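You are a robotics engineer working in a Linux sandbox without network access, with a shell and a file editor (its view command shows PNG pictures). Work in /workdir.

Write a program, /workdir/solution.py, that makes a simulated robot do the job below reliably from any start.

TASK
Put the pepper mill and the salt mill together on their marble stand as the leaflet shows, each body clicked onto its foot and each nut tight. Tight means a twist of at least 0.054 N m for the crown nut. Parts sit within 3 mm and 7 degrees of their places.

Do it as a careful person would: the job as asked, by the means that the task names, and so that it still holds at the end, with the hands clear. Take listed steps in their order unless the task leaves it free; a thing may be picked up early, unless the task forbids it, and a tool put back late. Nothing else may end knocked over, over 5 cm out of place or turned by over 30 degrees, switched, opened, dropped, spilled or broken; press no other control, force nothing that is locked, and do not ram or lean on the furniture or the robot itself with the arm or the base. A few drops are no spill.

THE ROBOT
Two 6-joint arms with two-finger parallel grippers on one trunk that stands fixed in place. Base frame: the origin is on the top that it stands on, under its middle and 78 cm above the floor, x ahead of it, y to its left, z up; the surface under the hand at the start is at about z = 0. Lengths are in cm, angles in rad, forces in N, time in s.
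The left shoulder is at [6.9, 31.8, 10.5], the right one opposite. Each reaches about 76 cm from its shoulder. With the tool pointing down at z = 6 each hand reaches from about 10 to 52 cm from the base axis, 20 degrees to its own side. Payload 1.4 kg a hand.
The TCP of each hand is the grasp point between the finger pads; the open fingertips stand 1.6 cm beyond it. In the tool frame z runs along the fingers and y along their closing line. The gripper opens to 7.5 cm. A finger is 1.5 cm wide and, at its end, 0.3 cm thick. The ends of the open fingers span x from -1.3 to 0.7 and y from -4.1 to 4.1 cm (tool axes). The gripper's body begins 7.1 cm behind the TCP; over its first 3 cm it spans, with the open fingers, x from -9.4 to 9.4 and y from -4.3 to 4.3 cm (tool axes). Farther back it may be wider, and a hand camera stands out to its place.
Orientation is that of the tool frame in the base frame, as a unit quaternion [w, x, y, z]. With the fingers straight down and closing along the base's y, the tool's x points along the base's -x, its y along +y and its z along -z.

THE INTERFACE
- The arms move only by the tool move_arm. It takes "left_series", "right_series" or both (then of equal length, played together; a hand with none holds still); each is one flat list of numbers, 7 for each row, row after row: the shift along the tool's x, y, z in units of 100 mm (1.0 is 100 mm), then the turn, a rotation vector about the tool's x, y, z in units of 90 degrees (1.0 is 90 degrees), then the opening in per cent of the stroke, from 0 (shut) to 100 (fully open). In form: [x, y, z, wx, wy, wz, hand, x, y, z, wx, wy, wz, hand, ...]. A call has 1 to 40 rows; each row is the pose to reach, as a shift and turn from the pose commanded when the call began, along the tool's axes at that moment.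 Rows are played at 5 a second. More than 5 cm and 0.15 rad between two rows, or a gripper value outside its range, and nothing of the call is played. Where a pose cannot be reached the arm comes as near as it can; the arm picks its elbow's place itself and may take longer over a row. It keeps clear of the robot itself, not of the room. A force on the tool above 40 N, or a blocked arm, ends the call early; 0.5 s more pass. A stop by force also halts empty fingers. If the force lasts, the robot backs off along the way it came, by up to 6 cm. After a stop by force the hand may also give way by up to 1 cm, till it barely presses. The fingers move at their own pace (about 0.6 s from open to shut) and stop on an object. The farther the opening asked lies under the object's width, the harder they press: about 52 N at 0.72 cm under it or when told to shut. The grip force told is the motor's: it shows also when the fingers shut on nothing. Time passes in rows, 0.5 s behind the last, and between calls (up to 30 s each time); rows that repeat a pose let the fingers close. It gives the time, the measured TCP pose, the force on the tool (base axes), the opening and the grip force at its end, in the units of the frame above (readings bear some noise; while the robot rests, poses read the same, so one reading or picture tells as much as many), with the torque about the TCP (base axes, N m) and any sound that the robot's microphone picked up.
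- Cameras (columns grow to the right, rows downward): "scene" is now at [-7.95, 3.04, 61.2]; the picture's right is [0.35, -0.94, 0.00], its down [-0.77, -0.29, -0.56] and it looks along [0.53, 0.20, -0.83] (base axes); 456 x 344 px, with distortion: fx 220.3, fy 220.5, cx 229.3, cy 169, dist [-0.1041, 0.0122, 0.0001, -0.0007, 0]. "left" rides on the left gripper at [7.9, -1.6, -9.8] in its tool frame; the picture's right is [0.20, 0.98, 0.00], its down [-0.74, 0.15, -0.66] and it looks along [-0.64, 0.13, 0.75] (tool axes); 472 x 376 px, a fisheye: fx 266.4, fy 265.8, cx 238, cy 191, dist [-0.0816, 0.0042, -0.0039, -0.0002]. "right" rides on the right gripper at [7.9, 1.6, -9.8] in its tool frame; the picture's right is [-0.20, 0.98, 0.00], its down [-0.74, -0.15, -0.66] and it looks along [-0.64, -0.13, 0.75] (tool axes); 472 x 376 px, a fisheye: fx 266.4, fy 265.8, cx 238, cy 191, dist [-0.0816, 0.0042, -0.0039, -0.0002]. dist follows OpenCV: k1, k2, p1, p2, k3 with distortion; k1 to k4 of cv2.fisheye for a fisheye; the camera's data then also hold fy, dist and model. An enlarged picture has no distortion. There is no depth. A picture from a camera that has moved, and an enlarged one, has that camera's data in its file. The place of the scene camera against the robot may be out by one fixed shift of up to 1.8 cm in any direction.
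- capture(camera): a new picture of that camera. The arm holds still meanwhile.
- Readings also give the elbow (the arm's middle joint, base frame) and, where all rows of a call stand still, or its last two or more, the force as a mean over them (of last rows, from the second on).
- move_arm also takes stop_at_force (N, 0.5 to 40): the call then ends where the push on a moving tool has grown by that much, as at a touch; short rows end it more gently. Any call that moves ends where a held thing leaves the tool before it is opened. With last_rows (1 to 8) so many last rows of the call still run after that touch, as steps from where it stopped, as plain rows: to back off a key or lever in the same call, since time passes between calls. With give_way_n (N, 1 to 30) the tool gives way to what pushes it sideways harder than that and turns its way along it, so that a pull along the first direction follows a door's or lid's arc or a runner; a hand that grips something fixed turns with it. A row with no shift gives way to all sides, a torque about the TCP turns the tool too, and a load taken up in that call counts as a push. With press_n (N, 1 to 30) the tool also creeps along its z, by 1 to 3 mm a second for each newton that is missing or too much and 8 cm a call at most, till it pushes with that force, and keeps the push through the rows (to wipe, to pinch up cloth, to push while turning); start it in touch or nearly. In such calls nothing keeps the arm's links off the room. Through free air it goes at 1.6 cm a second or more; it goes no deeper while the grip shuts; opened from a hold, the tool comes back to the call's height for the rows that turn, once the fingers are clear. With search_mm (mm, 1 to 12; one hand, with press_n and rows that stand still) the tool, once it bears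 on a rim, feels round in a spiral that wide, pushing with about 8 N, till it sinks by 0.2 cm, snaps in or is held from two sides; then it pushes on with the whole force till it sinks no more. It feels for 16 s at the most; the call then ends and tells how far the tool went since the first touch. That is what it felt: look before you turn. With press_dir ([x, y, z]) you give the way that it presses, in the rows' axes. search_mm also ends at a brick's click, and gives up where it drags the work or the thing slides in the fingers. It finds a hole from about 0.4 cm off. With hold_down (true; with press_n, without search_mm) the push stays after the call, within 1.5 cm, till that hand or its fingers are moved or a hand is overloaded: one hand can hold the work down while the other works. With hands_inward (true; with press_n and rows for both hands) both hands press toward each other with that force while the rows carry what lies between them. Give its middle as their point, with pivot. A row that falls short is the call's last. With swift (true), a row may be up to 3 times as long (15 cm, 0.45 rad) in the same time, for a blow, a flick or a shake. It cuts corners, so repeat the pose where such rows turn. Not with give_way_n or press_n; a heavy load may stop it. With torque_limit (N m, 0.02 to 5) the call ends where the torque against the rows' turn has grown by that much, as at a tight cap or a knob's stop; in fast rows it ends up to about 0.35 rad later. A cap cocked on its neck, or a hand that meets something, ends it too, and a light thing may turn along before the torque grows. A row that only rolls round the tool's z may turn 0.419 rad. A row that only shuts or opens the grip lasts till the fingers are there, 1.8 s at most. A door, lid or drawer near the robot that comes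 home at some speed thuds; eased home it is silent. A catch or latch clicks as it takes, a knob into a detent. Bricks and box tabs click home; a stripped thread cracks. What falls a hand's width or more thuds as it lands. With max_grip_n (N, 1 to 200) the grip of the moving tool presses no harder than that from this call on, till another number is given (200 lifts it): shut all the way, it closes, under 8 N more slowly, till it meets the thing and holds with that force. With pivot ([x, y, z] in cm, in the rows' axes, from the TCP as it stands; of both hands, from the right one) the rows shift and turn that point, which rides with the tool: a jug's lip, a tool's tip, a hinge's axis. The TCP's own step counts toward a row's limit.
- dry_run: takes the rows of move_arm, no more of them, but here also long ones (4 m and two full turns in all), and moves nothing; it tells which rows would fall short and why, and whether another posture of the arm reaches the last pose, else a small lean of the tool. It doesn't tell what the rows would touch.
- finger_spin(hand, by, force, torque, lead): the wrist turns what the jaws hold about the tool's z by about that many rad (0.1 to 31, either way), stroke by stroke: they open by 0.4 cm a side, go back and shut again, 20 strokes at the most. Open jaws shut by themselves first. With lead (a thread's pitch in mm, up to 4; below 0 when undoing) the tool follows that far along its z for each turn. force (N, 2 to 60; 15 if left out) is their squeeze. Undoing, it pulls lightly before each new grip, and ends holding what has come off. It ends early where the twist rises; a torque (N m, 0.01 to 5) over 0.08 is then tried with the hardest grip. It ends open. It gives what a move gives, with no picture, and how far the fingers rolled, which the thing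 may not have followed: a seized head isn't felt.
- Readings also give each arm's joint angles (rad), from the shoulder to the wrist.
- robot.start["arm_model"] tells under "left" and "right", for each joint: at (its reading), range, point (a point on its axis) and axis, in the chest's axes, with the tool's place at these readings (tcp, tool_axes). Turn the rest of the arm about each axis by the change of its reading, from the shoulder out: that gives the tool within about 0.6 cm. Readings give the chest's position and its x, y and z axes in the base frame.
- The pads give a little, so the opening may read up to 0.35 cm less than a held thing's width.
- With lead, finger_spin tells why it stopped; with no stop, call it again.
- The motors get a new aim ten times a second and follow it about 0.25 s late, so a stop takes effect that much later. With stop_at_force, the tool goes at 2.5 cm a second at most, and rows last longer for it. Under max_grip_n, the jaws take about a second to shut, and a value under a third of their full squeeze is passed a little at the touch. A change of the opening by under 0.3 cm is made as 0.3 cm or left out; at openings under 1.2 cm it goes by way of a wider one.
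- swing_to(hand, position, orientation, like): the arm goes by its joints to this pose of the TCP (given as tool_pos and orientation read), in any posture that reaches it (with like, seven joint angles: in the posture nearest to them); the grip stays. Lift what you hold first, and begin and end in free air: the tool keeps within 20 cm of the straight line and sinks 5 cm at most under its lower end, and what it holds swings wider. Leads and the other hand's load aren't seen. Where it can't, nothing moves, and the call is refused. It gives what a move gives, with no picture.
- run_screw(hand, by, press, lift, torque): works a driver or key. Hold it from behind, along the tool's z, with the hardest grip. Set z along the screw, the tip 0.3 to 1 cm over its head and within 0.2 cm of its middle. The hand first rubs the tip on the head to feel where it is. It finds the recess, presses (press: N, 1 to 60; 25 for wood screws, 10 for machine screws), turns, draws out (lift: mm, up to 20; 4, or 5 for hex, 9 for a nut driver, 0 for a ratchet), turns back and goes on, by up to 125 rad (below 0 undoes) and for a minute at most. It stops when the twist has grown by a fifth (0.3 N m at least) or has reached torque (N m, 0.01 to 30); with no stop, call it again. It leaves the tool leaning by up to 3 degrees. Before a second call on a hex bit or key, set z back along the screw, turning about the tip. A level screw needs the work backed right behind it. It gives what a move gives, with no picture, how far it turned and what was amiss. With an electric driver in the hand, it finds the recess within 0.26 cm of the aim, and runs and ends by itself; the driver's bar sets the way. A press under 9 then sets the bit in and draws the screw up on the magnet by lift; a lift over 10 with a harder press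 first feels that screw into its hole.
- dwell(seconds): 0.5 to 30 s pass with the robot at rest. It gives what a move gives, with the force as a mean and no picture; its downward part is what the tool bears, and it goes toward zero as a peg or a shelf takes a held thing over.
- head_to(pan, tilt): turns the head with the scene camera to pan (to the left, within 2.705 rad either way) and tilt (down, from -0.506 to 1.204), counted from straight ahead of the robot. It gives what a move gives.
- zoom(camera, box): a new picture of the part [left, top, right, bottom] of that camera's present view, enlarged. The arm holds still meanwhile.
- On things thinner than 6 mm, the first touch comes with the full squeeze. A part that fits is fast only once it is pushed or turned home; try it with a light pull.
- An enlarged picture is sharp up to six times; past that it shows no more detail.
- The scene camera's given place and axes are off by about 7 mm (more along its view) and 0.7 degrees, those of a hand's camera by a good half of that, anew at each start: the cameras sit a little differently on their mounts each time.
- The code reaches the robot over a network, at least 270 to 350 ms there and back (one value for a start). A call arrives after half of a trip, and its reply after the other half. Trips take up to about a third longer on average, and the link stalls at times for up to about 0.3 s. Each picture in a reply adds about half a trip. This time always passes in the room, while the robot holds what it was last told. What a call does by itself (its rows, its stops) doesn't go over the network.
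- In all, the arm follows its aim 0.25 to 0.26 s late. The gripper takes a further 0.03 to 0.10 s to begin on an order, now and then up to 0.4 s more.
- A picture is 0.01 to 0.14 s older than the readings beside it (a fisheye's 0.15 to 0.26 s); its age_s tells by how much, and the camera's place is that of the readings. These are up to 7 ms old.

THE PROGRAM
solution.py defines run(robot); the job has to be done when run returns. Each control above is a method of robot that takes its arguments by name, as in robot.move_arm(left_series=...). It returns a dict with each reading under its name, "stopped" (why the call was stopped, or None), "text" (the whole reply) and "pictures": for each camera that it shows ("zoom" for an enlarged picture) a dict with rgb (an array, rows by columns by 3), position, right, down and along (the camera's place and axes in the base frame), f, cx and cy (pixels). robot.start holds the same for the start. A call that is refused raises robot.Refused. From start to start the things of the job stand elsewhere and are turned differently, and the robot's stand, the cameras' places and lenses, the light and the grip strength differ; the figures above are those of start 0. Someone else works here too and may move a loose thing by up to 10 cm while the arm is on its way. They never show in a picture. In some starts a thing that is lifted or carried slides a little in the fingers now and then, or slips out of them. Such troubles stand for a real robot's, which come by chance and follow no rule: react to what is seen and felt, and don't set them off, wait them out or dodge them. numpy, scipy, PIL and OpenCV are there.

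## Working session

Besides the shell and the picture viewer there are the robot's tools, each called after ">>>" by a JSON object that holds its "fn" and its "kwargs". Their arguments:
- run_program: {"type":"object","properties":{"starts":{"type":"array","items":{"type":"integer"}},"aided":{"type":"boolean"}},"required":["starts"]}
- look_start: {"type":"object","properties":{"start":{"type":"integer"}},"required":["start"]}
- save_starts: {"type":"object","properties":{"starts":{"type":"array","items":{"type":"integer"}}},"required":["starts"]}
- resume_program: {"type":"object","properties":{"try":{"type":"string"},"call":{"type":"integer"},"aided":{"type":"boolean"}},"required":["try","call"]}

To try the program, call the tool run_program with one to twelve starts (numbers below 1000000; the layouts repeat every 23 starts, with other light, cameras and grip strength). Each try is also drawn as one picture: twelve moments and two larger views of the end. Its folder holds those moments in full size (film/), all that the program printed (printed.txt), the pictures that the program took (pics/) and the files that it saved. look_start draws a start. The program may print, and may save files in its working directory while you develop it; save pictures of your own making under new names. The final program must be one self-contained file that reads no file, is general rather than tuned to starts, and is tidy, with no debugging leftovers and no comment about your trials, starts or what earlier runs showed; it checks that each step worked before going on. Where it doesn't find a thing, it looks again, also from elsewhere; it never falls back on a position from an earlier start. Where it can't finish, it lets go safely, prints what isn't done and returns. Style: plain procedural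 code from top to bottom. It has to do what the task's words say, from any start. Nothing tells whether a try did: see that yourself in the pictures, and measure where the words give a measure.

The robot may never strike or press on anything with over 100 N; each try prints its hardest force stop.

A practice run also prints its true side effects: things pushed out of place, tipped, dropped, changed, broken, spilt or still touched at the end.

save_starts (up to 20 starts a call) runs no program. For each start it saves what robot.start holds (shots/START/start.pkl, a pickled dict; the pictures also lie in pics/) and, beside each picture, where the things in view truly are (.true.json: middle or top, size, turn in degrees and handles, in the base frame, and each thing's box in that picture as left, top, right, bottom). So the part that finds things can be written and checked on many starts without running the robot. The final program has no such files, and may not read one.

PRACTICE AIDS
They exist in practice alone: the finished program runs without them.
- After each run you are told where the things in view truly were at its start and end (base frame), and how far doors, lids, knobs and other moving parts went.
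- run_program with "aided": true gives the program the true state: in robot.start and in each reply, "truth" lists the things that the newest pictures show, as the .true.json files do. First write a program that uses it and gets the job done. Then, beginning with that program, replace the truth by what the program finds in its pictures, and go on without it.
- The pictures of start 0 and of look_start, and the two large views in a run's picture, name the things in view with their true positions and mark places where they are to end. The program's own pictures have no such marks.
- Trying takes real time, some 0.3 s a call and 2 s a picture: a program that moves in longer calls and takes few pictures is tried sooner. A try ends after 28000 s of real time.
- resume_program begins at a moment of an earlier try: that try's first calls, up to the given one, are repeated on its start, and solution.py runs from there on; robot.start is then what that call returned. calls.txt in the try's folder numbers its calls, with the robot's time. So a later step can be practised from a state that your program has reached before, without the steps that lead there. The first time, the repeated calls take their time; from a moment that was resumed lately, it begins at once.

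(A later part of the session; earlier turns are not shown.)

```bash
cd /workdir; cat src/6_moves.py src/7_pick.py
```

```text
# ---------------------------------------------------------------- moving among the parts

def surface(part):
    """Points on a turned part, about 0.8 cm apart."""
    profile = PROFILE[part.kind]
    section = np.vstack([np.linspace(a, b, int(np.linalg.norm(b - a) / 0.8) + 1, endpoint=False)
                         for a, b in zip(profile, np.roll(profile, -1, 0))])
    return np.vstack([circle(part, r, h, int(8 * r) + 3) for r, h in section])


def obstacles(*but):
    top = S.stand.pos + box(np.linspace(-4.6, 4.6, 10), np.linspace(-9, 9, 19), [0]) @ S.stand.R.T
    return np.vstack([top] + [surface(t) for t in things() if not any(t is b for b in but)])


def slide_room(part):
    """A long part may slide down between the fingers without falling out of them."""
    return 0.9 if height(part.kind) > 5 else 0.0


def clearance(poses, opening, cloud, held=None):
    """Least distance of the hand and what it holds from the cloud of points and from the board."""
    pieces = hand_pieces(opening)
    if held is not None:
        inside, ends = thing(held.kind, *held.hold), (-slide_room(held), height(held.kind))
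        pieces.append(np.vstack([circle(inside, radius(held.kind), h, 10) for h in ends]))
    rear, pieces, gap = np.vstack(pieces[4:]), [half_spaces(piece) for piece in pieces], np.inf
    for P, R in poses:
        X = (cloud[flat_distance(cloud, P) < 20] - P) @ R
        gap = min([gap, (rear @ R[2]).min() + P[2] - board_z()]
                  + [(X @ planes[:, :3].T + planes[:, 3]).max(1).min(initial=np.inf) for planes in pieces])
    return gap


def raised(P, R, z):
    """The pose lifted to at least z, and leaning outward as far as the arm needs to reach it."""
    if z <= P[2]:
        return P, R
    P, turn = np.r_[P[:2], z], rotvec(tool_axes(bearing(P), 54 * DEG) @ R.T)
    for share in np.linspace(0, 1, 11):
        if joint_room(posture_for(P, rot(turn * share) @ R)) > 0.04:
            return P, rot(turn * share) @ R
    raise Trouble('a pose is out of reach')


def travel(P, R, opening=None):
    """Go up, across and down to a pose, at the lowest height that clears everything."""
    S.drift = np.zeros(3)
    ends, cloud, best = [S.q, reachable_posture(P, R)], obstacles(), (-np.inf, None)
    opening = S.opening if opening is None else opening
    width = S.width if S.held else max(opening, S.width)
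    needed = min(1.8, clearance([tool_pose(q) for q in ends], width, cloud, S.held) - 0.1)
    for z in np.arange(min(tool_pose()[0][2], P[2]), 33, 1.5):
        try:
            rise, fall = ([q] + postures_along(q, [raised(*tool_pose(q), z)], 3.2) for q in ends)
        except Trouble:
            continue
        postures = rise[1:] + postures_between(rise[-1], fall[-1]) + fall[-2::-1]
        if min(map(joint_room, postures)) < -0.03:
            continue
        gap = clearance([tool_pose(q) for q in postures], width, cloud, S.held)
        best = max(best, (gap, postures), key=lambda b: b[0])
        if gap >= needed:
            break
    if best[0] < min(needed, 0.5):
        raise Trouble('there is no free way for the hand')
    play(aims_along(best[1]), [opening] * len(best[1]))


def shoulder_arc(about):
    """How the point `about` (tool frame) moves for each rad of the shoulder."""
    P, R = chain(S.q)[:2]
    return jacobian(S.q, P + R @ about)[:3, 1]


def miss_below(goal, about):
    """By how much the shoulder's arc would carry the point `about` past the goal."""
    P, R = tool_pose()
    miss, arc = goal - P - R @ about, shoulder_arc(about)
    return (miss - arc * miss[2] / arc[2])[:2]


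def trim(goal, about, tolerance):
    """Aim the shoulder's arc at the goal. The wrist is rocked less and less, which overcomes its friction."""
    bias = np.array([-.0035, -.002, 0])
    for _ in range(2):
        miss = miss_below(goal, about)
        P, R = chain(S.q)[:2]
        J, arc = jacobian(S.q, P + R @ about)[:, 3:], shoulder_arc(about)
        A = np.vstack([J[:2] - np.outer(arc[:2] / arc[2], J[2]), 2.5 * J[3:]])
        wrist = S.q[3:] + np.linalg.lstsq(A, np.r_[miss, 0, 0, 0], rcond=None)[0]
        play([np.r_[(S.q - DROOP)[:3], wrist + bias + swing_size * FRICTION[3:]]
              for swing_size in np.repeat([1.4, -1.3, 1.15, -1.0, 0.85, -0.6, 0], 2)[:-1]])
        if np.linalg.norm(miss_below(goal, about)) < tolerance:
            return
        bias += 0.5 * (wrist - S.q[3:])


def dip(depth, about):
    """Lower the hand by the shoulder alone; friction holds the other joints."""
    turn, rest = -depth / shoulder_arc(about)[2], S.q - DROOP
    count = int(abs(depth) / 0.2) + 2
    play([rest + np.eye(6)[1] * (turn * u + np.sign(turn) * FRICTION[1]) for u in np.linspace(0, 1, count)])


def pushing(force, about):
    """The change of aim that makes the point `about` push with this force (N)."""
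    P, R = chain(S.q)[:2]
    return jacobian(S.q, P + R @ about)[:3].T @ force / 100 / STIFFNESS


# ---------------------------------------------------------------- picking up

# Height of the fingertips on the part, its width there, opening to come with, squeeze (N), tilts (degrees).
GRIP = {
    'foot': SimpleNamespace(h=0.65, width=5.0, opening=6.8, force=35, tilts=(18, 24, 30)),
    'shaft': SimpleNamespace(h=7.0, width=0.6, opening=4.0, force=25, tilts=(35, 40)),
    'ring': SimpleNamespace(h=1.6, width=3.2, opening=5.0, force=35, tilts=(42, 39)),
    'spring': SimpleNamespace(h=1.6, width=1.16, opening=3.0, force=22, tilts=(36, 40)),
    'body': SimpleNamespace(h=3.4, width=4.5, opening=7.0, force=45, tilts=(32, 36)),
    'head': SimpleNamespace(h=0.8, width=5.05, opening=7.0, force=35, tilts=(25, 30)),
    'nut': SimpleNamespace(h=0.4, width=1.68, opening=3.4, force=25, tilts=(24, 28)),
}
# With this tilt against its axis a fallen part can be taken straight to its mill.
LOW_TILT = 58 * DEG


def grip_point(part):
    """Where the fingertips go: to a part's axis, or a little under it if the part lies on its side."""
    grip = GRIP[part.kind]
    return on_axis(part, grip.h) - lying(part) * np.clip(grip.width / 3, 0.45, 0.8) * UP


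def grasp_pose(part, heading, tilt):
    """The heading and the tilt count in the part's own frame."""
    R = part.R @ tool_axes(heading, tilt)
    return grip_point(part) - R @ TIP, R


def hover_pose(part, heading, tilt):
    """Just above the part, or just before a standing shaft."""
    P, R = grasp_pose(part, heading, tilt)
    if in_holder(part):
        return P + rot(UP * heading) @ [-3.5, 0, 2.5], R
    return P + UP * (radius(part.kind) + 2 if lying(part) else height(part.kind) - GRIP[part.kind].h + 1.3), R


def overhang(P, R):
    """How far the hand stands out over the surroundings, beyond the area of the parts."""
    return max(0, beyond_area(P + box((-9.5, 1.3), (-5.5, 5.5), [-7]) @ R.T).max() - 5)


def share_seen(eye, part, others):
    X = circle(part, radius(part.kind), 0.3, 12)
    return 1 - np.any([X[:, 0] > np.inf] + [hidden_by_turned(other, X, eye) for other in others], axis=0).mean()


def heading_merit(mill, heading):
    """At a mill the hand should point outward, yet crosswise to the scene camera's view."""
    view = unit((seat(mill) - S.lens['scene'].pos) * [1, 1, 0])
    return 2 * min(abs(np.cross(view, rot(UP * heading)[:, 0])[2]), 0.8) - 0.8 * (heading - bearing(seat(mill))) ** 2


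def ways_to_grip(part):
    """Headings and tilts, each with its drawback."""
    if lying(part):
        return ([(0, LOW_TILT, 0)] + [(0, tilt, 1.3) for tilt in np.arange(75, 126, 10) * DEG]
                + [(np.pi, tilt, 1.3) for tilt in np.arange(-105, -54, 10) * DEG])
    return [(bearing(part.pos) + turn, tilt * DEG, 0.3 * (abs(turn) + rank))
            for rank, tilt in enumerate(GRIP[part.kind].tilts) for turn in np.arange(-84, 85, 12) * DEG]


def plan_grasp(part, ways):
    """The heading and tilt with the most room and a free view."""
    cloud, plans = obstacles(part), []
    for heading, tilt, drawback in ways:
        hover, (P, R) = hover_pose(part, heading, tilt), grasp_pose(part, heading, tilt)
        poses = [hover, ((hover[0] + P) / 2, R), (P, R), (P + 3 * UP, R)]
        room = min(joint_room(posture_for(*pose)) for pose in poses)
        if room > 0.04:
            gap = clearance(poses, GRIP[part.kind].opening, cloud)
            view = share_seen(hover[0] + R @ S.mount.pos, part, things(part))
            merit = min(gap, 2.2) + 5 * min(room, 0.2) + view - 0.3 * overhang(P, R) - drawback
            if in_holder(part):
                merit += max(heading_merit(part.mill, heading + k) for k in np.arange(-2, 3) * np.pi / 2)
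            plans.append((merit - 10 * (gap < 0.2), heading, tilt))
    if not plans or max(plans)[0] < -5:
        raise Trouble(f'there is no room to grip {name(part)}')
    return max(plans)[1:]


def sight_loose(part, reach):
    """Measure a loose part afresh with the hand camera."""
    cam = look([part.pos, on_axis(part, height(part.kind))], radius(part.kind) + 0.5 + reach)
    if part.kind == 'shaft':
        both = [part, S.holders[part.mill]] if in_holder(part) else [part]
        marks = both if in_holder(part) else [thing('cone', part.pos, part.R)]
        shift = best_shift([cam], marks, things(part), reach, np.eye(3), 0.2)[0]
        for item in both:
            item.pos = item.pos + shift
        find_lean([cam], part, things(), 0.1 if lying(part) else 0.04)
        refine([cam], both, [slack([part], on_axis(part, 1), 0.05, [.02, .02, 0], part.R),
                             slack(both, part.pos, [.2, .2, .1])], things())
    else:
        snap([cam], part, things(), reach, depth=reach * (0.6 if part.kind in WOODEN else 0.25))
        refine([cam], [part], [slack([part], core(part), 0.3, [0.08 * lying(part), 0, 0], part.R)], things())
    if part.support < (0.65 if part.kind == 'shaft' else 0.58):
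        raise Trouble(f'{name(part)} is not where it was')


def hold(part):
    """Note where the part now sits in the hand."""
    P, R = tool_pose()
    part.hold = (part.pos - P) @ R, R.T @ part.R


def off_middle(part):
    """How far a held part seems to be from the middle of the jaws."""
    return (part.hold[0] + GRIP[part.kind].h * part.hold[1][:, 2])[1]


def gripped(part):
    return 0.6 * GRIP[part.kind].width < S.width < GRIP[part.kind].width + 0.6


def off_grip(part):
    P, R = tool_pose()
    return grip_point(part) - P - R @ TIP


def grasp(part, heading, tilt, sight):
    """Bring the open fingers round a part, guided by the function `sight`, and shut them."""
    for _ in range(3):
        sight(part, 0.6)
        if np.linalg.norm(off_grip(part)) < 0.45:
            break
        move(grasp_pose(part, heading, tilt))
    if np.linalg.norm(off_grip(part)) > 1:
        raise Trouble(f'the hand does not come to {name(part)}')
    if np.linalg.norm(miss_below(grip_point(part), TIP)) > 0.14:
        trim(grip_point(part), TIP, 0.14)
    if abs(off_grip(part)[2]) > 0.15:
        dip(-off_grip(part)[2], TIP)
    set_jaws(0, max_grip_n=GRIP[part.kind].force)
    if not gripped(part):
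        raise Trouble(f'{name(part)} was not gripped')
    hold(part)
    part.hold[0][1] -= off_middle(part)
    S.held = part


def pick(part, ways):
    """Take a part from the board in one of these ways. Tells whether the hold is fit for putting it on its mill."""
    heading, tilt = plan_grasp(part, ways)
    travel(*hover_pose(part, heading, tilt), GRIP[part.kind].opening)
    sight_loose(part, 2.0)
    move(hover_pose(part, heading, tilt), grasp_pose(part, heading, tilt), step=1.5)
    grasp(part, heading, tilt, sight_loose)
    P, R = tool_pose()
    part.home = part.pos, R, part.R[:, 2] if lying(part) else UP
    move((P + 3.5 * (UP if lying(part) else part.R[:, 2]), R), step=1.2)
    return 0 < tilt <= LOW_TILT
```

```bash
cd /workdir; cat src/8_fit.py
```

```text
# ---------------------------------------------------------------- putting on

# Levels are heights of a part's lower end over the stand's top.
LEVEL = {'foot': 0, 'shaft': -0.8, 'ring': 0.4, 'spring': 1.9, 'body': 1.3, 'head': 8.9, 'nut': 12.2}
ROD_TOP = LEVEL['shaft'] + height('shaft')
THREAD_START, PITCH = 12.8, 0.1
# Narrow places on a part's way down: their level, how far it goes in, and how well it must be aimed.
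GATES = {
    'foot': [(0.4, 0.4, 0.13)],
    'shaft': [(0.0, 0.8, 0.1)],
    'ring': [(1.9, 0.7, 0.1)],
    'spring': [(ROD_TOP, 0.6, 0.12)],
    'body': [(1.9, 0.4, 0.14)],
    'head': [(ROD_TOP, 0.6, 0.11), (9.5, 0.6, 0.2)],
    'nut': [(ROD_TOP, ROD_TOP - THREAD_START, 0.1)],
}
# Where to feel for a gate, as (ahead, left) of where it is seen.
FEELS = [(0, 0), (0, 0), (-.15, 0), (.15, 0), (0, .13), (0, -.13), (-.28, 0), (.28, 0)]
# These would swivel between the fingertips if they were pushed and turned where they catch.
DELICATE = ('ring', 'spring', 'head')


def carried(part):
    """Update the held part's pose from the hand's."""
    P, R = tool_pose()
    part.pos, part.R = P + R @ part.hold[0], R @ part.hold[1]


def pose_holding(part, pos, R, axis=UP):
    """The tool pose nearest to R that has the held part along the axis with its lower end at pos."""
    R = swing(R @ part.hold[1][:, 2], axis) @ R
    return pos - R @ part.hold[0], R


def heading_of(R):
    return np.arctan2(-R[1, 0], -R[0, 0])


def stack(mill):
    return [part for (owner, _), part in S.parts.items() if owner == mill and part.fitted]


def level_of(part):
    return part.pos[2] - S.stand.pos[2]


def on_mill(mill, level):
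    return seat(mill) + level * UP


def suppose_at(part, level):
    part.pos, part.R = on_mill(part.mill, level), np.eye(3)


def arrival_level(part):
    return max([1.2] + [LEVEL[t.kind] + height(t.kind) for t in stack(part.mill)]) + 1.7 + slide_room(part)


def room_at(part, poses):
    """Room to the joints' limits and to everything but the part's own mill."""
    room = min(joint_room(posture_for(*pose)) for pose in poses)
    return room, clearance(poses, GRIP[part.kind].opening, obstacles(part, *stack(part.mill)))


def plan_fitting(part):
    """Tool axes for putting a part on its mill. A shaft's square peg is kept square to the stand."""
    R, plans = tool_pose()[1], []
    turns = bearing(seat(part.mill)) - heading_of(R) + np.arange(-60, 61, 10) * DEG
    if part.kind == 'shaft':
        peg = S.stand.R.T @ R @ part.hold[1][:, 0]
        turns = np.arange(-2, 3) * np.pi / 2 - np.arctan2(peg[1], peg[0])
    for turn in turns:
        poses = [pose_holding(part, on_mill(part.mill, level), rot(UP * turn) @ R)
                 for level in np.linspace(arrival_level(part), LEVEL[part.kind] + 0.5, 4)]
        room, gap = room_at(part, poses)
        if room > 0.02 and gap > 0.2:
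            merit = min(gap, 2) + 10 * min(room, 0.12) + heading_merit(part.mill, heading_of(poses[0][1]))
            plans.append((merit, poses[0][1]))
    if not plans:
        raise Trouble(f'the {part.mill} mill is out of reach')
    return max(plans, key=lambda plan: plan[0])[1]


def visible_stack(part):
    """What is on the part's mill already and can be seen, each set to its proper place."""
    fixed = [t for t in stack(part.mill) if t is not part]
    for t in fixed:
        suppose_at(t, LEVEL[t.kind])
    covered = ('ring', 'spring') if any(t.kind == 'body' for t in fixed) else ()
    return [t for t in fixed if t.kind not in covered]


def slipped(part, cams, others):
    """The likeliest poses that a part may have taken by sliding and swivelling between the fingertips."""
    grip, axes, guesses = on_axis(part, GRIP[part.kind].h), tool_pose()[1], []
    for angle in np.arange(-40, 41, 4) if part.kind == 'shaft' else np.arange(-27, 28, 9):
        guess = turned_about(part, grip, axes[:, 1] * angle * DEG)
        guess.score = snap(cams, guess, others, 1.8 if part.held else 0.4, axes[:, [0, 2, 1]])
        guesses.append(guess)
    return sorted(guesses, key=lambda guess: -guess.score)[:2]


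def locate(part, cams, reach):
    """Fit a part, its mill and the hand camera's pose to a picture from each camera. Tells whether they agree."""
    hand, scene = cams
    fixed = visible_stack(part)
    others = fixed + [t for t in things(part) if flat_distance(t.pos, seat(part.mill)) > 1]
    axes, held = tool_pose()[1], part is S.held
    # A spring's outline is ragged, so a held one is taken to be midway between the jaws.
    centred = held and part.kind == 'spring'
    swivel = np.array([.03, .1, .03]) / (3 if part.kind == 'spring' else 1)

    def fit(guess, reach):
        if centred:
            guess.score = snap(cams, guess, others, 1.3 * reach, axes[:, [0, 2, 1]])
        else:
            guess.score = snap(cams, guess, others, reach, ray_axes(hand, on_axis(guess, 1)), 1.5 * reach)
        grip = on_axis(guess, GRIP[part.kind].h)
        refine(cams, [guess] + fixed + [S.stand],
               [slack([guess], grip, [.15, .015 if centred else .15, .15], swivel, axes),
                slack([hand, guess] if held else [hand], grip, 0.2, 0.006), slack([scene], grip, 0.03),
                *[slack([t], t.pos, [.06, .06, .02], np.array([.015, .015, 0]) * (t.kind == 'shaft')) for t in fixed]],
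               others)
        return guess

    shift = best_shift([hand], fixed + [S.stand], others + [part], reach + 0.2, ray_axes(hand, part.pos))[0]
    hand.pos = hand.pos - shift
    supposed = copy(part, pos=part.pos - shift * held, held=held)
    first = fit(copy(supposed), reach)
    for rod in fixed:
        if rod.kind == 'shaft' and rod.support < 0.8 and level_of(part) > 6 and part.kind != 'nut':
            find_lean(cams, rod, others + [first], 0.1)
            fit(first, reach)
    best = first
    if first.support < 0.86:
        rivals = [fit(guess, 0.3) for guess in slipped(supposed, cams, others)]
        lead = 0.15 if part.kind == 'spring' else 0.07
        best = fit(max([first] + rivals, key=lambda guess: guess.support + lead * (guess is first)), 0.1)
    part.support, part.score = best.support, best.score
    if S.stand.support < 0.45 or part.support < (0.78 if part.kind == 'shaft' else 0.55):
        return False
    part.pos, part.R, R = best.pos, best.R, hand.R @ S.mount.R.T
    part.hold = (part.pos - hand.pos) @ R + S.mount.pos, R.T @ part.R
    if held and not centred and part.support > 0.7:
        S.mount.pos[1] -= 0.2 * np.clip(off_middle(part), -0.1, 0.1)
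    P, R = tool_pose()
    S.drift = S.drift + part.pos - P - R @ part.hold[0]
    return True


def watch(part, reach):
    """Measure a part against its mill in both cameras; if that fails, seek it farther afield."""
    if part is S.held:
        carried(part)
    below = thing('rim', on_mill(part.mill, max(0, level_of(part) - 2.2)))
    points = np.vstack([circle(part, radius(part.kind), h) for h in (0, min(height(part.kind), 9))]
                       + [circle(below, 2.9 if level_of(part) < 6 else 0.5, 0)])
    for reach in (reach, reach + 1.2):
        cams = [look(points, 0.3 + reach), look(np.vstack([points, seat(part.mill)]), reach, 'scene')]
        if locate(part, cams, reach):
            return
    raise Trouble(f'{name(part)} or its mill is not seen where it should be')


def gate_point(part, level):
    return on_axis(S.parts[part.mill, 'shaft'], height('shaft')) if level == ROD_TOP else on_mill(part.mill, level)


def lift_to(part, level, R):
    """The tool pose that has the held part straight above or below where it is, at this level."""
    return pose_holding(part, part.pos + (level - level_of(part)) * UP, R)


def line_up(part, R, level, offset, tolerance):
    """Bring the held part to just over a gate, aimed at it."""
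    for round_ in range(5):
        goal = gate_point(part, level) + offset
        miss = np.linalg.norm(miss_below(goal, part.hold[0]))
        if miss > 0.6 or not 0.35 < level_of(part) - level < 1.35 or lean(part) > 3 * DEG:
            over = max(level_of(part), arrival_level(part) if miss > 1.2 else level + 0.85)
            move(lift_to(part, over, R), pose_holding(part, goal + (over - level) * UP, R),
                 pose_holding(part, goal + 0.85 * UP, R), step=1.5)
        elif miss < tolerance + 0.015 * round_:
            return
        trim(goal, part.hold[0], tolerance)
        watch(part, 0.3)


def free_turn(part, R, most):
    """How far, up to `most`, the hand can turn about the mill with the part."""
    for turn in most * np.linspace(1, 0, 10):
        room, gap = room_at(part, [pose_holding(part, part.pos, rot(UP * turn * u) @ R) for u in (0.5, 1)])
        if room > 0.05 and gap > 0.7:
            break
    return turn


def twirl(part, R, most):
    """Turn the held part to and fro under a light push, so that it finds its way in."""
    turns = [free_turn(part, R, most), free_turn(part, R, -most), 0]
    poses = [pose_holding(part, part.pos, rot(UP * turn) @ R) for turn in turns]
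    postures = postures_along(S.q, poses, 1.0, part.hold[0])
    push = pushing(-4 * UP, part.hold[0])
    play([aim + push for aim in aims_along(postures)])


def pass_gate(part, R, level, depth, tolerance):
    """Feed the held part through a narrow place; where it catches, lift it and feel round."""
    if level_of(part) > level + 2.5:
        move(*[pose_holding(part, on_mill(part.mill, over), R) for over in (level_of(part), level + 1.1)], step=1.2)
        watch(part, 0.4)
    for attempt, feel in enumerate(FEELS):
        line_up(part, R, level, rot(UP * heading_of(R))[:, :2] @ feel, tolerance)
        for push in range(2 if part.kind in DELICATE else 3):
            if push < 2:
                dip(level_of(part) - level + depth + 0.2 + 0.2 * push, part.hold[0])
            else:
                twirl(part, R, (20 + 25 * (attempt > 0) * (part.kind == 'shaft')) * DEG)
            watch(part, 0.3)
            astray = flat_distance(part.pos, gate_point(part, level)) > 0.45 or lean(part) > 7 * DEG
            if level_of(part) < level - 0.55 * depth and not astray:
                return
            if astray or (part.kind in DELICATE and level_of(part) > level - 0.15):
                break
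        move(lift_to(part, level + 0.9, R), step=1.2)
        watch(part, 0.3)
    raise Trouble(f'{name(part)} does not go in')


def lower_spring(spring, R):
    """Lead the spring down the rod. Being round it, the spring cannot be far from the mill's axis."""
    aside = (spring.pos - seat(spring.mill)) * [1, 1, 0]
    S.drift = S.drift - unit(aside) * max(0, np.linalg.norm(aside) - 0.3)
    move(pose_holding(spring, on_mill(spring.mill, LEVEL['spring'] + 1.6), R), step=1.2)
    watch(spring, 0.5)
    if flat_distance(spring.pos, seat(spring.mill)) > 0.5:
        raise Trouble(f'{name(spring)} is not round the rod')


def click_home(body, R):
    """Push the body down, harder and harder, till its catch snaps."""
    rest = S.q - DROOP
    for force in (12, 24, 33, 39, 44, 48):
        if body.clicked or S.force[2] > 34:
            break
        play([rest + pushing(-force * UP, body.hold[0])] * 3)
    play([rest] * 2)
    if not body.clicked:
        raise Trouble(f'{name(body)} has not clicked')


def screw_down(nut, R):
    """Turn the nut down stroke by stroke till it is so tight that the fingers slide on it."""
    grip, level, twists, hard, low = GRIP['nut'], level_of(nut), [], 0, 0
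    R = pose_holding(nut, nut.pos, rot(UP * (bearing(nut.pos) - heading_of(R))) @ R)[1]
    first, last = free_turn(nut, R, 57 * DEG), free_turn(nut, R, -57 * DEG)

    def sweep(q, end, drop):
        postures, start = [q], rotvec(tool_pose(q)[1] @ R.T)[2]
        for turn in np.linspace(start, end, int(abs(end - start) / 0.135) + 2)[1:]:
            axes = rot(UP * turn) @ R
            postures.append(reachable_posture(on_mill(nut.mill, level + grip.h - drop) - axes @ TIP, axes))
        return postures

    pose = pose_holding(nut, nut.pos - 0.2 * UP, rot(UP * last) @ R)
    play(aims_along(postures_along(S.q, [pose], 1.0, nut.hold[0])))
    S.held = None
    for stroke in range(1, 49):
        seated = hard > 0 and level < LEVEL['nut'] + 0.25
        back = sweep(S.q, (first + last) / 2 if seated else first, 0)
        forth = sweep(back[-1], last, 0.1)
        play([S.aim] + aims_along(back[1:] + forth), [grip.opening] * len(back) + [0] * len(forth),
             max_grip_n=grip.force + 9 * seated)
        level = max(level - PITCH * (first - last) / (2 * np.pi), LEVEL['nut'] - 0.1)
        twists.append(abs(S.aim - S.q)[5] * STIFFNESS[5])
        rolled_off = not gripped(nut)
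        if rolled_off:
            hard = max(hard, 1)
            set_jaws(grip.opening)
        elif S.torque[2] > 0.115 or twists[-1] > np.median(twists) + 0.07:
            hard += 1
        else:
            hard = max(hard - 1, 0)
        say('stroke', stroke, hard, round(twists[-1], 3), S.width, S.squeeze, S.torque, S.force)
        if stroke % 5 == 0 or hard > 2 or rolled_off:
            watch(nut, 0.4 if rolled_off else 0.3)
            level = level_of(nut)
        low += level < LEVEL['nut'] + 0.12
        if level < LEVEL['nut'] + 0.25 and (hard > 2 or low > 12):
            return
        if stroke > 9 and level > THREAD_START - 0.05:
            break
    raise Trouble(f'{name(nut)} does not come tight')


def backed_off(P, R):
    return raised(P - 3.5 * R[:, 2] * [1, 1, 0], R, P[2] - 3.5 * R[2, 2])


def let_go(part):
    S.held = None
    set_jaws(min(GRIP[part.kind].width + 1.4, FULL_OPENING))
    move(backed_off(*tool_pose()), step=1.5)


def sits(part):
    """Look whether a part that was let go is in its place."""
    suppose_at(part, LEVEL[part.kind])
    watch(part, 0.4)
    sunk = abs(level_of(part) - LEVEL[part.kind]) < {'spring': 0.45, 'nut': 0.33}.get(part.kind, 0.22)
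    return sunk and flat_distance(part.pos, seat(part.mill)) < 0.33 and lean(part) < 5 * DEG


def over_mill(part):
    return flat_distance(part.pos, seat(part.mill)) < 2


def made_fast(part):
    """Whether a part can no longer be lifted off its mill."""
    return part.clicked or (part.kind == 'nut' and over_mill(part) and level_of(part) < THREAD_START - 0.1)


def put_on(part):
    """Bring the held part into its place, let it go and check it."""
    carried(part)
    R, gates = tool_pose()[1], GATES[part.kind][-1:]
    if not over_mill(part) or level_of(part) > ROD_TOP:
        R, gates = plan_fitting(part), GATES[part.kind]
        travel(*pose_holding(part, on_mill(part.mill, arrival_level(part)), R))
    part.fitting = heading_of(R)
    watch(part, 0.8)
    for gate in [] if made_fast(part) else gates:
        pass_gate(part, R, *gate)
    {'spring': lower_spring, 'body': click_home, 'nut': screw_down}.get(part.kind, lambda *_: None)(part, R)
    let_go(part)
    if not sits(part):
        raise Trouble(f'{name(part)} does not sit in its place')
    suppose_at(part, LEVEL[part.kind])
    part.fitted = True


# ---------------------------------------------------------------- the job

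def take_off():
    """Lift the held part clear of its mill."""
    carried(S.held)
    if over_mill(S.held):
        P, R = tool_pose()
        move(raised(P, R, P[2] + arrival_level(S.held) - level_of(S.held)), step=1.2)
        carried(S.held)


def set_back(part):
    """Put the held part down at its home on the board."""
    P, R = pose_holding(part, *part.home)
    travel(P + 3.5 * UP, R)
    move((P, R), step=0.7)
    carried(part)
    let_go(part)


def lay_ready(part):
    """Lay a fallen part down on free ground, turned such that it can be taken with a low tilt."""
    cloud, plans = obstacles(), []
    for place in np.r_[S.stand.pos[:2], board_z()] + grid(24, 3):
        for yaw in np.arange(0, 360, 20) * DEG if in_the_open(place) and beyond_area(place) < 0 else ():
            laid = on_its_side(part.kind, place, yaw)
            laid.pos += (place - grip_point(laid)) * [1, 1, 0]
            home = laid.pos, laid.R @ part.hold[1].T, laid.R[:, 2]
            poses = [grasp_pose(laid, 0, LOW_TILT), hover_pose(laid, 0, LOW_TILT), pose_holding(part, *home)]
            if all(joint_room(posture_for(*pose)) > 0.15 for pose in poses):
                around = min(np.linalg.norm(cloud - point, axis=1).min() for point in surface(laid)[::5])
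                if around > 1.2 and clearance(poses, GRIP[part.kind].opening, cloud) > 0.8:
                    plans.append((min(around, 5) - overhang(*poses[0]) - 0.05 * flat_distance(place, part.pos), home))
    if not plans:
        raise Trouble(f'there is no free ground for {name(part)}')
    part.home = max(plans, key=lambda plan: plan[0])[1]
    set_back(part)


def draw_back(keep):
    """Get the hand clear of everything; it keeps what it holds, or else stands it on the board."""
    if S.held and not made_fast(S.held):
        take_off()
        if not keep:
            set_back(S.held)
    elif S.opening == 0:
        S.held = None
        set_jaws(min(S.width + 1.4, FULL_OPENING))
    travel(*lookout(bearing(tool_pose()[0])))


def take_again(part):
    """Grip a part that was left on its mill unfinished."""
    heading, tilt, part.fitting = part.fitting, GRIP[part.kind].tilts[0] * DEG, None
    suppose_at(part, LEVEL[part.kind])
    travel(*backed_off(*grasp_pose(part, heading, tilt)), GRIP[part.kind].opening)
    watch(part, 0.8)
    move(grasp_pose(part, heading, tilt), step=1.5)
    grasp(part, heading, tilt, watch)


def fetch(mill, kind, attempt):
    """Get a part into the hand, from wherever it is."""
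    part = S.parts.get((mill, kind))
    if part and part.fitting is not None and over_mill(part):
        return take_again(part)
    if attempt or not part:
        cams, tiles = survey(attempt)
        if attempt > 1:
            find_fallen(mill, kind, cams, tiles)
    if (mill, kind) not in S.parts:
        raise Trouble(f'the {mill} {kind} was not found')
    part = S.parts[mill, kind]
    if not pick(part, ways_to_grip(part)):
        lay_ready(part)
        pick(part, [(0, LOW_TILT, 0)])


def install(mill, kind):
    for attempt in range(6):
        try:
            if attempt:
                draw_back(keep=attempt % 3)
                follow_stand()
            if not S.held:
                fetch(mill, kind, attempt)
            return put_on(S.held)
        except (Trouble, S.robot.Refused) as trouble:
            print(f'{trouble}; trying again')
    raise Trouble(f'the {mill} {kind} could not be fitted')


def run(robot):
    steps = [(mill, kind) for kind in LEVEL for mill in MILLS]
    try:
        get_ready(robot)
        while steps:
            install(*steps[0])
            steps.pop(0)
        print('Both mills are assembled.')
    except (Trouble, robot.Refused) as trouble:
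        print(f'Stopped: {trouble}. Not done:', ', '.join(' '.join(step) for step in steps))
    try:
        if S.parts:
            draw_back(keep=False)
    except (Trouble, robot.Refused) as trouble:
        print(f'The hand could not be drawn back: {trouble}.')
```

```bash
cd /workdir; cp -r src old/src_027; for s in 65 67; do echo ==== $s; awk '/install salt spring/{f=1} f' runs/027_start$s/trace.txt | grep -v "TEXT\|stroke\|trim\|dip" | cut -c1-230 | head -70; done
```

```text
==== 65
[405 1131s] #### install salt spring
[407 1140s] sight spring d [-0.07 -0.19  0.05] z 0.05 s 0.85 off [ 0.05 -0.2  -2.49] | E[-0.27 -0.25  0.05] y-90 t0 L-2.0
[409 1143s] sight spring d [ 0.14  0.08 -0.04] z 0.01 s 0.75 off [0.12 0.06 0.13] | E[-0.12 -0.17  0.01] y-90 t0 L-2.0
[411 1149s] == picked the salt spring True 1.1 heading 76
[413 1155s] PRINT TOPPLED the salt spring; trying again
[435 1212s] study shaft [-15.59  41.65  -0.03] axis [0.02 0.25 0.97] score 0.18 s 0.3 | E[-14.1   43.6    3.32] y130 t100 L-1.1
[435 1212s] survey 14 sbody[  4.3 -15.1] pbody[ 3.9 21.3] shead[-4.5 29.1] phead[ 3.8 28.9] pring[-13.6  29.4] pshaft[-15.6  41.2] pspring[-11.1  23.4] sspring[ 10.2 -14.7] pnut[-16.3  23.4] snut[-16.3  17.9]
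[437 1223s] sight spring d [-0.31 -0.54  0.16] z 0.16 s 0.33 off [-0.44 -0.61 -2.42] | E[ 19.77 -31.29   0.96] y2 t90 L-2.2
[437 1223s] == picked the salt spring None 3.1 heading -88
[437 1223s] PRINT the salt spring is not where it was; trying again
[459 1284s] study shaft [ 8.38 28.1  -0.03] axis [ 0.18 -0.19  0.97] score 0.16 s 0.22 | E[10.72 27.99  3.29] y130 t100 L-1.1
[459 1284s] survey 14 sbody[  4.2 -15.1] pbody[ 3.9 21.3] shead[-4.6 29.1] phead[ 3.8 29. ] pring[-13.6  29.4] pshaft[ 8.  28.5] pspring[-11.1  23.4] sspring[ 11. -15.] pnut[-16.3  23.4] snut[-16.3  17.9]
[463 1295s] study spring [ 11.  -15.   -0.6] axis [-0.02 -0.01  1.  ] score 0.22 s 0.48 | E[ 20.87 -31.04   0.8 ] y2 t90 L-2.2
[467 1333s] study spring [-10.    15.9   -1.41] axis [ 0.   -1.    0.01] score 0.28 s 0.84 | E[-0.28 -0.25 -0.01] y2 t90 L-2.2
[467 1333s] plan [180. -55.] yaw -90
[469 1339s] sight spring d [ 0.18 -0.03  0.18] z 0.75 s 0.88 off [ 0.22 -0.17 -2.32] | E[-0.04 -0.28  0.16] y2 t90 L-2.2
[471 1342s] sight spring d [ 0.1  -0.29  0.02] z 0.76 s 0.75 off [ 0.13 -0.25  0.04] | E[ 0.06 -0.57  0.18] y2 t90 L-2.2
[475 1355s] == picked the salt spring False 1.07 heading 93
[479 1376s] laid [-8.72 16.58 -1.41] [-0.17 -0.98  0.  ]
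[479 1376s] plan [ 0. 58.] yaw -100
[481 1382s] == picked the salt spring None 2.98 heading 13
[481 1382s] PRINT a pose is out of reach; trying again
[503 1440s] study shaft [-15.24  41.76  -0.01] axis [-0.03  0.15  0.99] score 0.18 s 0.3 | E[-13.9   43.24   3.43] y130 t100 L-1.1
[503 1440s] survey 14 pbody[ 4.  21.1] sbody[  4.3 -14.9] shead[-4.5 29.2] phead[ 3.6 28.5] pring[-13.5  29.4] pshaft[-15.2  41.4] pspring[-11.2  23.4] sspring[ 11.8 -15.3] pnut[-16.3  17.9] snut[-16.2  23.3]
[507 1452s] study spring [ 11.8  -15.29  -0.6 ] axis [-0.    0.01  1.  ] score 0.22 s 0.44 | E[ 20.78 -31.03   0.8 ] y-10 t90 L-2.2
[511 1490s] study spring [-9.03 15.61 -1.41] axis [-0.16 -0.99  0.01] score 0.25 s 0.87 | E[-0.21 -0.24 -0.01] y-10 t90 L-2.2
[511 1490s] plan [ 0. 58.] yaw -99
[513 1500s] sight spring d [-1.06 -1.31 -0.02] z 0.56 s 0.12 off [-1.11 -1.22 -2.44] | E[ 2.51  6.94 -0.03] y-9 t90 L-2.2
[513 1500s] == picked the salt spring None 2.96 heading -100
[513 1500s] PRINT the salt spring is not where it was; trying again
[535 1563s] study shaft [ 9.57 -9.64 -0.04] axis [-0.02 -0.24  0.97] score 0.19 s 0.27 | E[ 9.5  -6.   -1.39] y-90 t0 L-0.8
[535 1563s] survey 14 sbody[  4.3 -15.1] pbody[ 4.  21.4] shead[-4.6 29.3] phead[ 3.6 28.7] pring[-13.6  29.5] pshaft[ 9.6 -9.2] pspring[-11.2  23.4] sspring[-14.3  45.5] pnut[-16.4  23.5] snut[-16.4  18. ]
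[539 1574s] study spring [-14.3  45.5  -0.6] axis [-0.01  0.    1.  ] score 0.22 s 0.28 | E[-3.54 21.93  0.  ] y-90 t0 L-2.0
[543 1612s] study spring [ 2.59 24.9  -1.4 ] axis [-0.02  1.    0.01] score 0.24 s 0.54 | E[13.46  1.42 -0.8 ] y-90 t0 L-2.0
[543 1612s] study spring [-12.6    7.5   -1.41] axis [-0. -1.  0.] score 0.19 s 0 | E[ 0.06  0.13 -0.01] y-9 t90 L-2.2
[543 1612s] PRINT a pose is out of reach; trying again
[564 1666s] study shaft [-15.56  41.66  -0.03] axis [0.04 0.26 0.97] score 0.19 s 0.26 | E[-13.87  43.66   3.29] y130 t100 L-1.1
[564 1666s] survey 14 pbody[ 3.9 21.1] sbody[  4.1 -15. ] shead[-4.5 29.2] phead[ 3.6 28.6] pring[-13.6  29.4] pshaft[-15.7  41.1] pspring[-11.1  23.4] sspring[ 2.5 23.8] pnut[-16.3  23.4] snut[-16.3  17.9]
[568 1674s] study spring [ 2.5 23.8 -0.6] axis [-0.01 -0.    1.  ] score 0.18 s 0.49 | E[13.37  0.31  0.  ] y-90 t0 L-2.0
[572 1712s] study spring [ 2.49 24.81 -1.4 ] axis [-0.03  1.    0.01] score 0.21 s 0.57 | E[13.36  1.32 -0.8 ] y-90 t0 L-2.0
[572 1712s] study spring [-12.5    7.5   -1.41] axis [0.26 0.97 0.  ] score 0.18 s 0 | E[ 0.16  0.13 -0.01] y-9 t90 L-2.2
[572 1712s] PRINT a pose is out of reach; trying again
[572 1712s] PRINT FAILED the salt spring could not be fitted
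[573 1718s] #### install salt body
[575 1724s] sight body d [-0.31 -0.12  0.09] z 0.09 s 0.93 off [-0.17 -0.22 -6.1 ] | E[-0.13  0.1   0.09] y-90 t0 L-2.0
[577 1728s] sight body d [ 0.13 -0.1   0.01] z 0.1 s 0.87 off [ 0.18  0.01 -0.08] | E[0.01 0.   0.1 ] y-90 t0 L-2.0
[580 1737s] == picked the salt body True 4.46 heading -8
[581 1739s] PRINT TOPPLED the salt body; trying again
[603 1799s] study shaft [-15.58  41.64  -0.03] axis [0.03 0.24 0.97] score 0.18 s 0.26 | E[-13.96  43.58   3.32] y130 t100 L-1.1
[603 1799s] survey 14 sbody[  3.2 -14.9] pbody[ 4.1 21. ] shead[-4.5 29.1] phead[ 3.7 28.7] pring[-13.5  29.4] pshaft[-15.6  41.2] pspring[-11.1  23.3] sspring[-15.2  45.2] pnut[-16.3  23.4] snut[-16.3  17.9]
[605 1808s] sight body d [-0.21 -0.15  0.15] z 0.15 s 0.93 off [ 0.02 -0.13 -5.73] | E[-0.13  0.07  0.15] y-90 t0 L-2.0
[607 1812s] sight body d [ 0.1  -0.05 -0.12] z 0.03 s 0.87 off [ 0.17 -0.03 -0.14] | E[-0.03  0.02  0.03] y-90 t0 L-2.0
[611 1822s] == picked the salt body True 4.46 heading -9
[611 1822s] fit heading -39
[614 1828s] watch body d [ 0.07 -0.39  0.11] L 15.64 off [-0.02 -0.32] lean [1.2 0.4] tip [ 0.01 -0.01] s 0.93 0.62 [0.9, 0.9] | E[-0.03  0.01  0.04] y-120 t1 L15.5
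[617 1834s] watch body d [-0.1   0.03 -0.14] L 2.77 off [-0.18  0.18] lean [ 0.4 -0.8] tip  s 0.91 0.63 [0.8, 0.5] | E[-0.05  0.02 -0.03] y-120 t1 L2.7
[621 1843s] watch body d [0.07 0.11 0.07] L 2.84 off [0.03 0.07] lean [ 0.1 -0.5] tip  s 0.95 0.62 [0.9, 0.6] | E[ 0.04 -0.07  0.04] y-120 t0 L2.8
[624 1848s] watch body d [-0.01  0.01  0.04] L 1.51 off [-0.05  0.06] lean [ 2.6 -1.2] tip  s 0.94 0.68 [0.9, 0.7] | E[ 0.04 -0.02  0.01] y-120 t2 L1.4
[628 1856s] click None [10.3, 17.6, 25.6, 0.6]
[632 1860s] watch body d [-0.02  0.01  0.01] L 1.31 off [-0.02  0.01] lean [-0.2 -0. ] tip  s 0.87 0.52 [0.8, 0.9] | E[-0.03  0.01  0.01] y-119 t0 L1.3
[632 1860s] DONE salt body
[632 1860s] #### install salt head
[634 1869s] sight head d [-0.07 -0.01  0.05] z 0.05 s 0.97 off [ 0.11  0.15 -3.54] | E[-0.22 -0.14  0.  ] y-90 t0 L-2.0
[636 1873s] sight head d [-0.14  0.06  0.09] z 0.15 s 0.96 off [-0.03  0.04  0.02] | E[-0.36 -0.07  0.1 ] y-90 t0 L-2.0
[638 1878s] == picked the salt head True 4.98 heading -1
[638 1878s] fit heading -40
[641 1885s] watch head d [ 0.26 -0.19 -0.05] L 14.63 off [ 0.27 -0.07] lean [-0.1 -0.6] tip [ 0.02 -0.  ] s 0.89 0.66 [0.9, 0.9] | E[-0.03  0.01  0.08] y-128 t1 L14.5
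[645 1893s] watch head d [-0.01 -0.12 -0.02] L 13.77 off [-0.13 -0.1 ] lean [ 0.5 -0.2] tip [ 0.09 -0.  ] s 0.87 0.59 [0.9, 0.9] | E[0.08 0.09 0.02] y-129 t1 L13.7
[648 1898s] watch head d [ 0.01 -0.01  0.02] L 13.78 off [-0.03  0.12] lean [ 0.3 -0.6] tip [0.08 0.  ] s 0.89 0.62 [0.9, 0.9] | E[ 0.08 -0.    0.03] y-129 t1 L13.7
[651 1902s] watch head d [-0.01 -0.01 -0.06] L 12.41 off [ 0.33 -0.01] lean [ 2.8 -2. ] tip [ 0.28 -0.04] s 0.92 0.59 [0.9, 0.9] | E[0.01 0.04 0.06] y-128 t4 L12.2
==== 67
[184 475s] #### install salt spring
[186 485s] sight spring d [-0.04 -0.01  0.08] z 0.08 s 0.85 off [ 0.21  0.05 -2.42] | E[-0.11 -0.13  0.08] y-90 t0 L-2.0
[188 488s] sight spring d [ 0.21  0.1  -0.03] z 0.05 s 0.8 off [0.28 0.21 0.12] | E[ 0.11 -0.03  0.05] y-90 t0 L-2.0
[191 497s] == picked the salt spring True 1.08 heading 74
[193 504s] PRINT TOPPLED the salt spring; trying again
[215 572s] study shaft [ 4.71 13.7   0.01] axis [ 0.   -0.01  1.  ] score 0.37 s 0.92 | E[-0.18  0.03  0.01] y-90 t0 L-1.9
[215 572s] survey 14 pbody[ 3.7 21.1] sbody[  4.4 -15. ] pfoot[-4.6 20.8] shead[-4.6 29.2] phead[ 3.6 29.3] pring[-13.7  29.3] pshaft[ 4.7 13.7] pspring[-11.2  23.2] sspring[  9.8 -15. ] pnut[-16.4  23.2] snut[-16.3  17.7]
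[215 572s] == picked the salt spring None 7.5 heading -22
[215 572s] PRINT there is no room to grip the salt spring; trying again
[236 639s] study shaft [ 4.81 13.6   0.01] axis [ 0.   -0.01  1.  ] score 0.41 s 0.91 | E[-0.07 -0.06  0.  ] y-90 t0 L-1.9
[236 639s] survey 14 pbody[ 3.8 21.1] sbody[  4.4 -14.9] pfoot[-4.7 20.9] shead[-4.7 29.3] phead[ 3.9 29.4] pring[-13.8  29.4] pshaft[ 4.8 13.6] pspring[-11.3  23.4] sspring[-17.   17.3] pnut[-16.5  23.3] snut[ 9.2 27.5]
[236 639s] study spring [-17.   17.3  -0.6] axis [0. 0. 1.] score 0.19 s 0 | E[-4.67 -1.98  0.8 ] y4 t90 L-2.2
[236 639s] PRINT a pose is out of reach; trying again
[257 705s] study shaft [ 4.81 13.7   0.  ] axis [ 0.01 -0.    1.  ] score 0.43 s 0.93 | E[-0.06  0.04  0.  ] y-90 t0 L-1.9
[257 705s] survey 14 pbody[ 3.7 21. ] sbody[  4.1 -15. ] pfoot[-4.7 20.9] shead[-4.7 29.3] phead[ 3.4 28.7] pring[-13.8  29.4] pshaft[ 4.8 13.7] pspring[-11.3  23.4] sspring[-17.1  17.3] pnut[-16.5  23.4] snut[ 11.6 -16.8]
[257 705s] study spring [-17.1  17.3  -0.6] axis [0. 0. 1.] score 0.2 s 0 | E[-4.77 -1.98  0.8 ] y4 t90 L-2.2
[257 705s] PRINT a pose is out of reach; trying again
[278 772s] study shaft [ 4.81 13.6   0.01] axis [ 0.   -0.01  1.  ] score 0.39 s 0.93 | E[-0.08 -0.07  0.01] y-90 t0 L-1.9
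[278 772s] survey 14 pbody[ 3.8 21.1] sbody[  4.3 -15. ] pfoot[-4.7 20.9] shead[-4.8 29.2] phead[ 3.8 29.3] pring[-13.9  29.3] pshaft[ 4.8 13.6] pspring[-11.3  23.3] sspring[-17.1  17.2] pnut[-16.5  23.3] snut[ 11.8 -16.4]
[278 772s] study spring [-17.1  17.2  -0.6] axis [0. 0. 1.] score 0.23 s 0 | E[-4.78 -2.08  0.8 ] y4 t90 L-2.2
[278 772s] PRINT a pose is out of reach; trying again
[299 837s] study shaft [ 4.81 13.7   0.  ] axis [ 0.   -0.01  1.  ] score 0.43 s 0.94 | E[-0.07  0.03  0.  ] y-90 t0 L-1.9
[299 837s] survey 14 pbody[ 3.7 21. ] sbody[  4.4 -14.9] pfoot[-4.7 20.8] shead[-4.8 29.2] phead[ 3.4 28.6] pring[-13.8  29.3] pshaft[ 4.8 13.7] pspring[-11.3  23.3] sspring[-17.1  17.3] pnut[-16.6  23.3] snut[ 11.7 -16.7]
[299 837s] study spring [-17.1  17.3  -0.6] axis [0. 0. 1.] score 0.22 s 0 | E[-4.77 -1.98  0.8 ] y4 t90 L-2.2
[299 837s] PRINT a pose is out of reach; trying again
[299 837s] PRINT FAILED the salt spring could not be fitted
[300 841s] #### install salt body
[302 847s] sight body d [-0.53 -0.33  0.07] z 0.07 s 0.96 off [-0.34 -0.41 -5.99] | E[-0.24 -0.05  0.07] y-90 t0 L-2.0
[304 851s] sight body d [ 0.14 -0.08 -0.07] z -0.01 s 0.93 off [ 0.2  -0.01 -0.3 ] | E[-0.1  -0.13 -0.01] y-90 t0 L-2.0
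[308 861s] == picked the salt body True 4.52 heading 0
[309 863s] PRINT TOPPLED the salt body; trying again
[331 926s] study shaft [ 4.71 13.6  -0.  ] axis [ 0.   -0.01  1.  ] score 0.37 s 0.93 | E[-0.17 -0.07 -0.  ] y-90 t0 L-1.9
[331 926s] survey 14 pbody[ 3.7 21.1] sbody[  4.2 -14.8] pfoot[-4.7 20.8] shead[-4.7 29.2] phead[ 3.6 29.3] pring[-13.8  29.3] pshaft[ 4.7 13.6] pspring[-11.2  23.3] sspring[-17.1  17.2] pnut[-16.5  23.3] snut[ 11.9 -16.3]
[333 932s] sight body d [-0.43 -0.24  0.05] z 0.05 s 0.96 off [-0.25 -0.31 -6.14] | E[-0.24 -0.06  0.05] y-90 t0 L-2.0
[335 936s] sight body d [ 0.11 -0.12 -0.  ] z 0.04 s 0.91 off [ 0.16 -0.03 -0.17] | E[-0.14 -0.19  0.04] y-90 t0 L-2.0
[339 946s] == picked the salt body True 4.52 heading 0
[339 946s] fit heading -36
[342 951s] watch body d [ 0.12 -0.09  0.04] L 15.59 off [0.01 0.07] lean [ 1.3 -0.7] tip [-0.02  0.01] s 0.95 0.64 [1.0, 0.9] | E[-0.    0.02  0.08] y-126 t1 L15.4
[345 958s] watch body d [ 0.01  0.11 -0.08] L 2.69 off [-0.27  0.14] lean [ 0.7 -0.8] tip  s 0.95 0.59 [0.9, 0.8] | E[-0.02 -0.01 -0.01] y-126 t1 L2.6
[349 967s] watch body d [-0.07 -0.06  0.03] L 2.76 off [-0.11  0.01] lean [ 0.3 -0.6] tip  s 0.93 0.58 [0.9, 0.8] | E[ 0.01 -0.03  0.06] y-126 t0 L2.7
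[352 972s] watch body d [ 0.   -0.01 -0.  ] L 2.79 off [-0.01  0.02] lean [ 0.2 -0.6] tip  s 0.96 0.58 [0.9, 0.7] | E[ 0.   -0.03 -0.01] y-126 t1 L2.7
[355 976s] watch body d [-0.02 -0.04  0.01] L 1.52 off [-0.11  0.05] lean [ 2.2 -1.6] tip  s 0.97 0.65 [0.9, 0.8] | E[-0.05  0.03  0.01] y-126 t2 L1.4
[359 984s] click None [8.3, 18.4, 25.6, -0.8]
[363 988s] watch body d [-0.09  0.01  0.02] L 1.32 off [-0.09  0.01] lean [-0.2  0.1] tip  s 0.9 0.48 [0.9, 1.0] | E[-0.    0.01  0.02] y-126 t0 L1.3
[363 988s] DONE salt body
[363 988s] #### install salt head
[365 996s] sight head d [-0.21 -0.31  0.14] z 0.14 s 0.95 off [-0.01 -0.35 -3.55] | E[-0.2  -0.27  0.09] y-90 t0 L-2.0
[367 999s] sight head d [ 0.1  -0.02  0.06] z 0.2 s 0.98 off [0.2  0.06 0.07] | E[-0.1  -0.29  0.15] y-90 t0 L-2.0
[370 1008s] == picked the salt head True 4.96 heading 4
[370 1008s] fit heading -36
[373 1015s] watch head d [ 0.24  0.01 -0.03] L 14.66 off [0.26 0.06] lean [-0.2 -0.9] tip [0.06 0.03] s 0.93 0.69 [0.9, 0.8] | E[0.06 0.04 0.11] y-130 t1 L14.5
[377 1022s] watch head d [0.   0.05 0.01] L 13.7 off [-0.04  0.2 ] lean [ 0.9 -0.7] tip [0.07 0.05] s 0.91 0.6 [0.9, 0.8] | E[0.09 0.08 0.05] y-130 t1 L13.6
[380 1026s] watch head d [ 0.01 -0.06 -0.03] L 12.15 off [ 0.33 -0.01] lean [ 3.7 -1.9] tip [ 0.3  -0.04] s 0.93 0.63 [0.9, 0.9] | E[ 0.04  0.03 -0.01] y-130 t4 L11.9
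[383 1030s] watch head d [ 0.06  0.05 -0.  ] L 10.27 off [-0.06  0.17] lean [ 0.9 -0.7] tip [-0.01  0.13] s 0.94 0.74 [0.9, 0.9] | E[0.06 0.05 0.01] y-131 t1 L10.2
[386 1034s] watch head d [-0.13 -0.07 -0.02] L 8.99 off [0.13 0.04] lean [ 2.6 -1.4] tip [0.05 0.06] s 0.95 0.62 [0.9, 0.9] | E[-0.    0.    0.03] y-131 t3 L8.9
[390 1040s] watch head d [-0.16  0.12  0.07] L 8.97 off [-0.16  0.12] lean [ 0.7 -0.2] tip [-0.12  0.08] s 0.95 0.67 [0.9, 1.0] | E[-0.04  0.01  0.02] y-130 t0 L8.9
[390 1040s] DONE salt head
[390 1040s] #### install salt nut
[392 1047s] sight nut d [0.5  0.64 0.19] z 0.19 s 0.3 off [ 0.51  0.62 -1.71] | E[ 28.49 -33.75   0.19] y-90 t0 L-2.0
[392 1047s] == picked the salt nut None 3.36 heading -8
[392 1047s] PRINT the salt nut is not where it was; trying again
[414 1110s] study shaft [ 4.81 13.6   0.  ] axis [ 0.   -0.01  1.  ] score 0.42 s 0.91 | E[-0.08 -0.06  0.  ] y-90 t0 L-1.9
[414 1110s] survey 14 pbody[ 3.8 21. ] pfoot[-4.7 20.8] phead[ 3.9 29.3] pring[-13.8  29.3] pshaft[ 4.8 13.6] pspring[-11.2  23.3] sspring[-17.1  17.2] pnut[-16.5  23.3] snut[  9.1 -13.4]
[416 1117s] sight nut d [-0.04  0.58 -0.02] z -0.02 s 0.46 off [ 0.26  0.49 -1.68] | E[ 25.16 -30.88  -0.02] y-90 t0 L-2.0
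[416 1117s] == picked the salt nut None 3.36 heading -91
[416 1117s] PRINT the salt nut is not where it was; trying again
[438 1176s] study shaft [ 4.81 13.5   0.01] axis [ 0.   -0.01  1.  ] score 0.32 s 0.91 | E[-0.08 -0.17  0.01] y-90 t0 L-1.9
[438 1176s] survey 14 pbody[ 3.7 21.1] pfoot[-4.7 20.8] phead[ 3.6 29.1] pring[-13.9  29.2] pshaft[ 4.8 13.5] pspring[-11.3  23.3] sspring[ 10.  -21.4] pnut[-16.5  23.2] snut[-16.4  17.7]
[438 1176s] study nut [-16.4  17.7  -1.2] axis [0. 0. 1.] score 0.3 s 0 | E[-0.07 -0.18 -0.  ] y-90 t0 L-2.0
[438 1176s] PRINT a pose is out of reach; trying again
```

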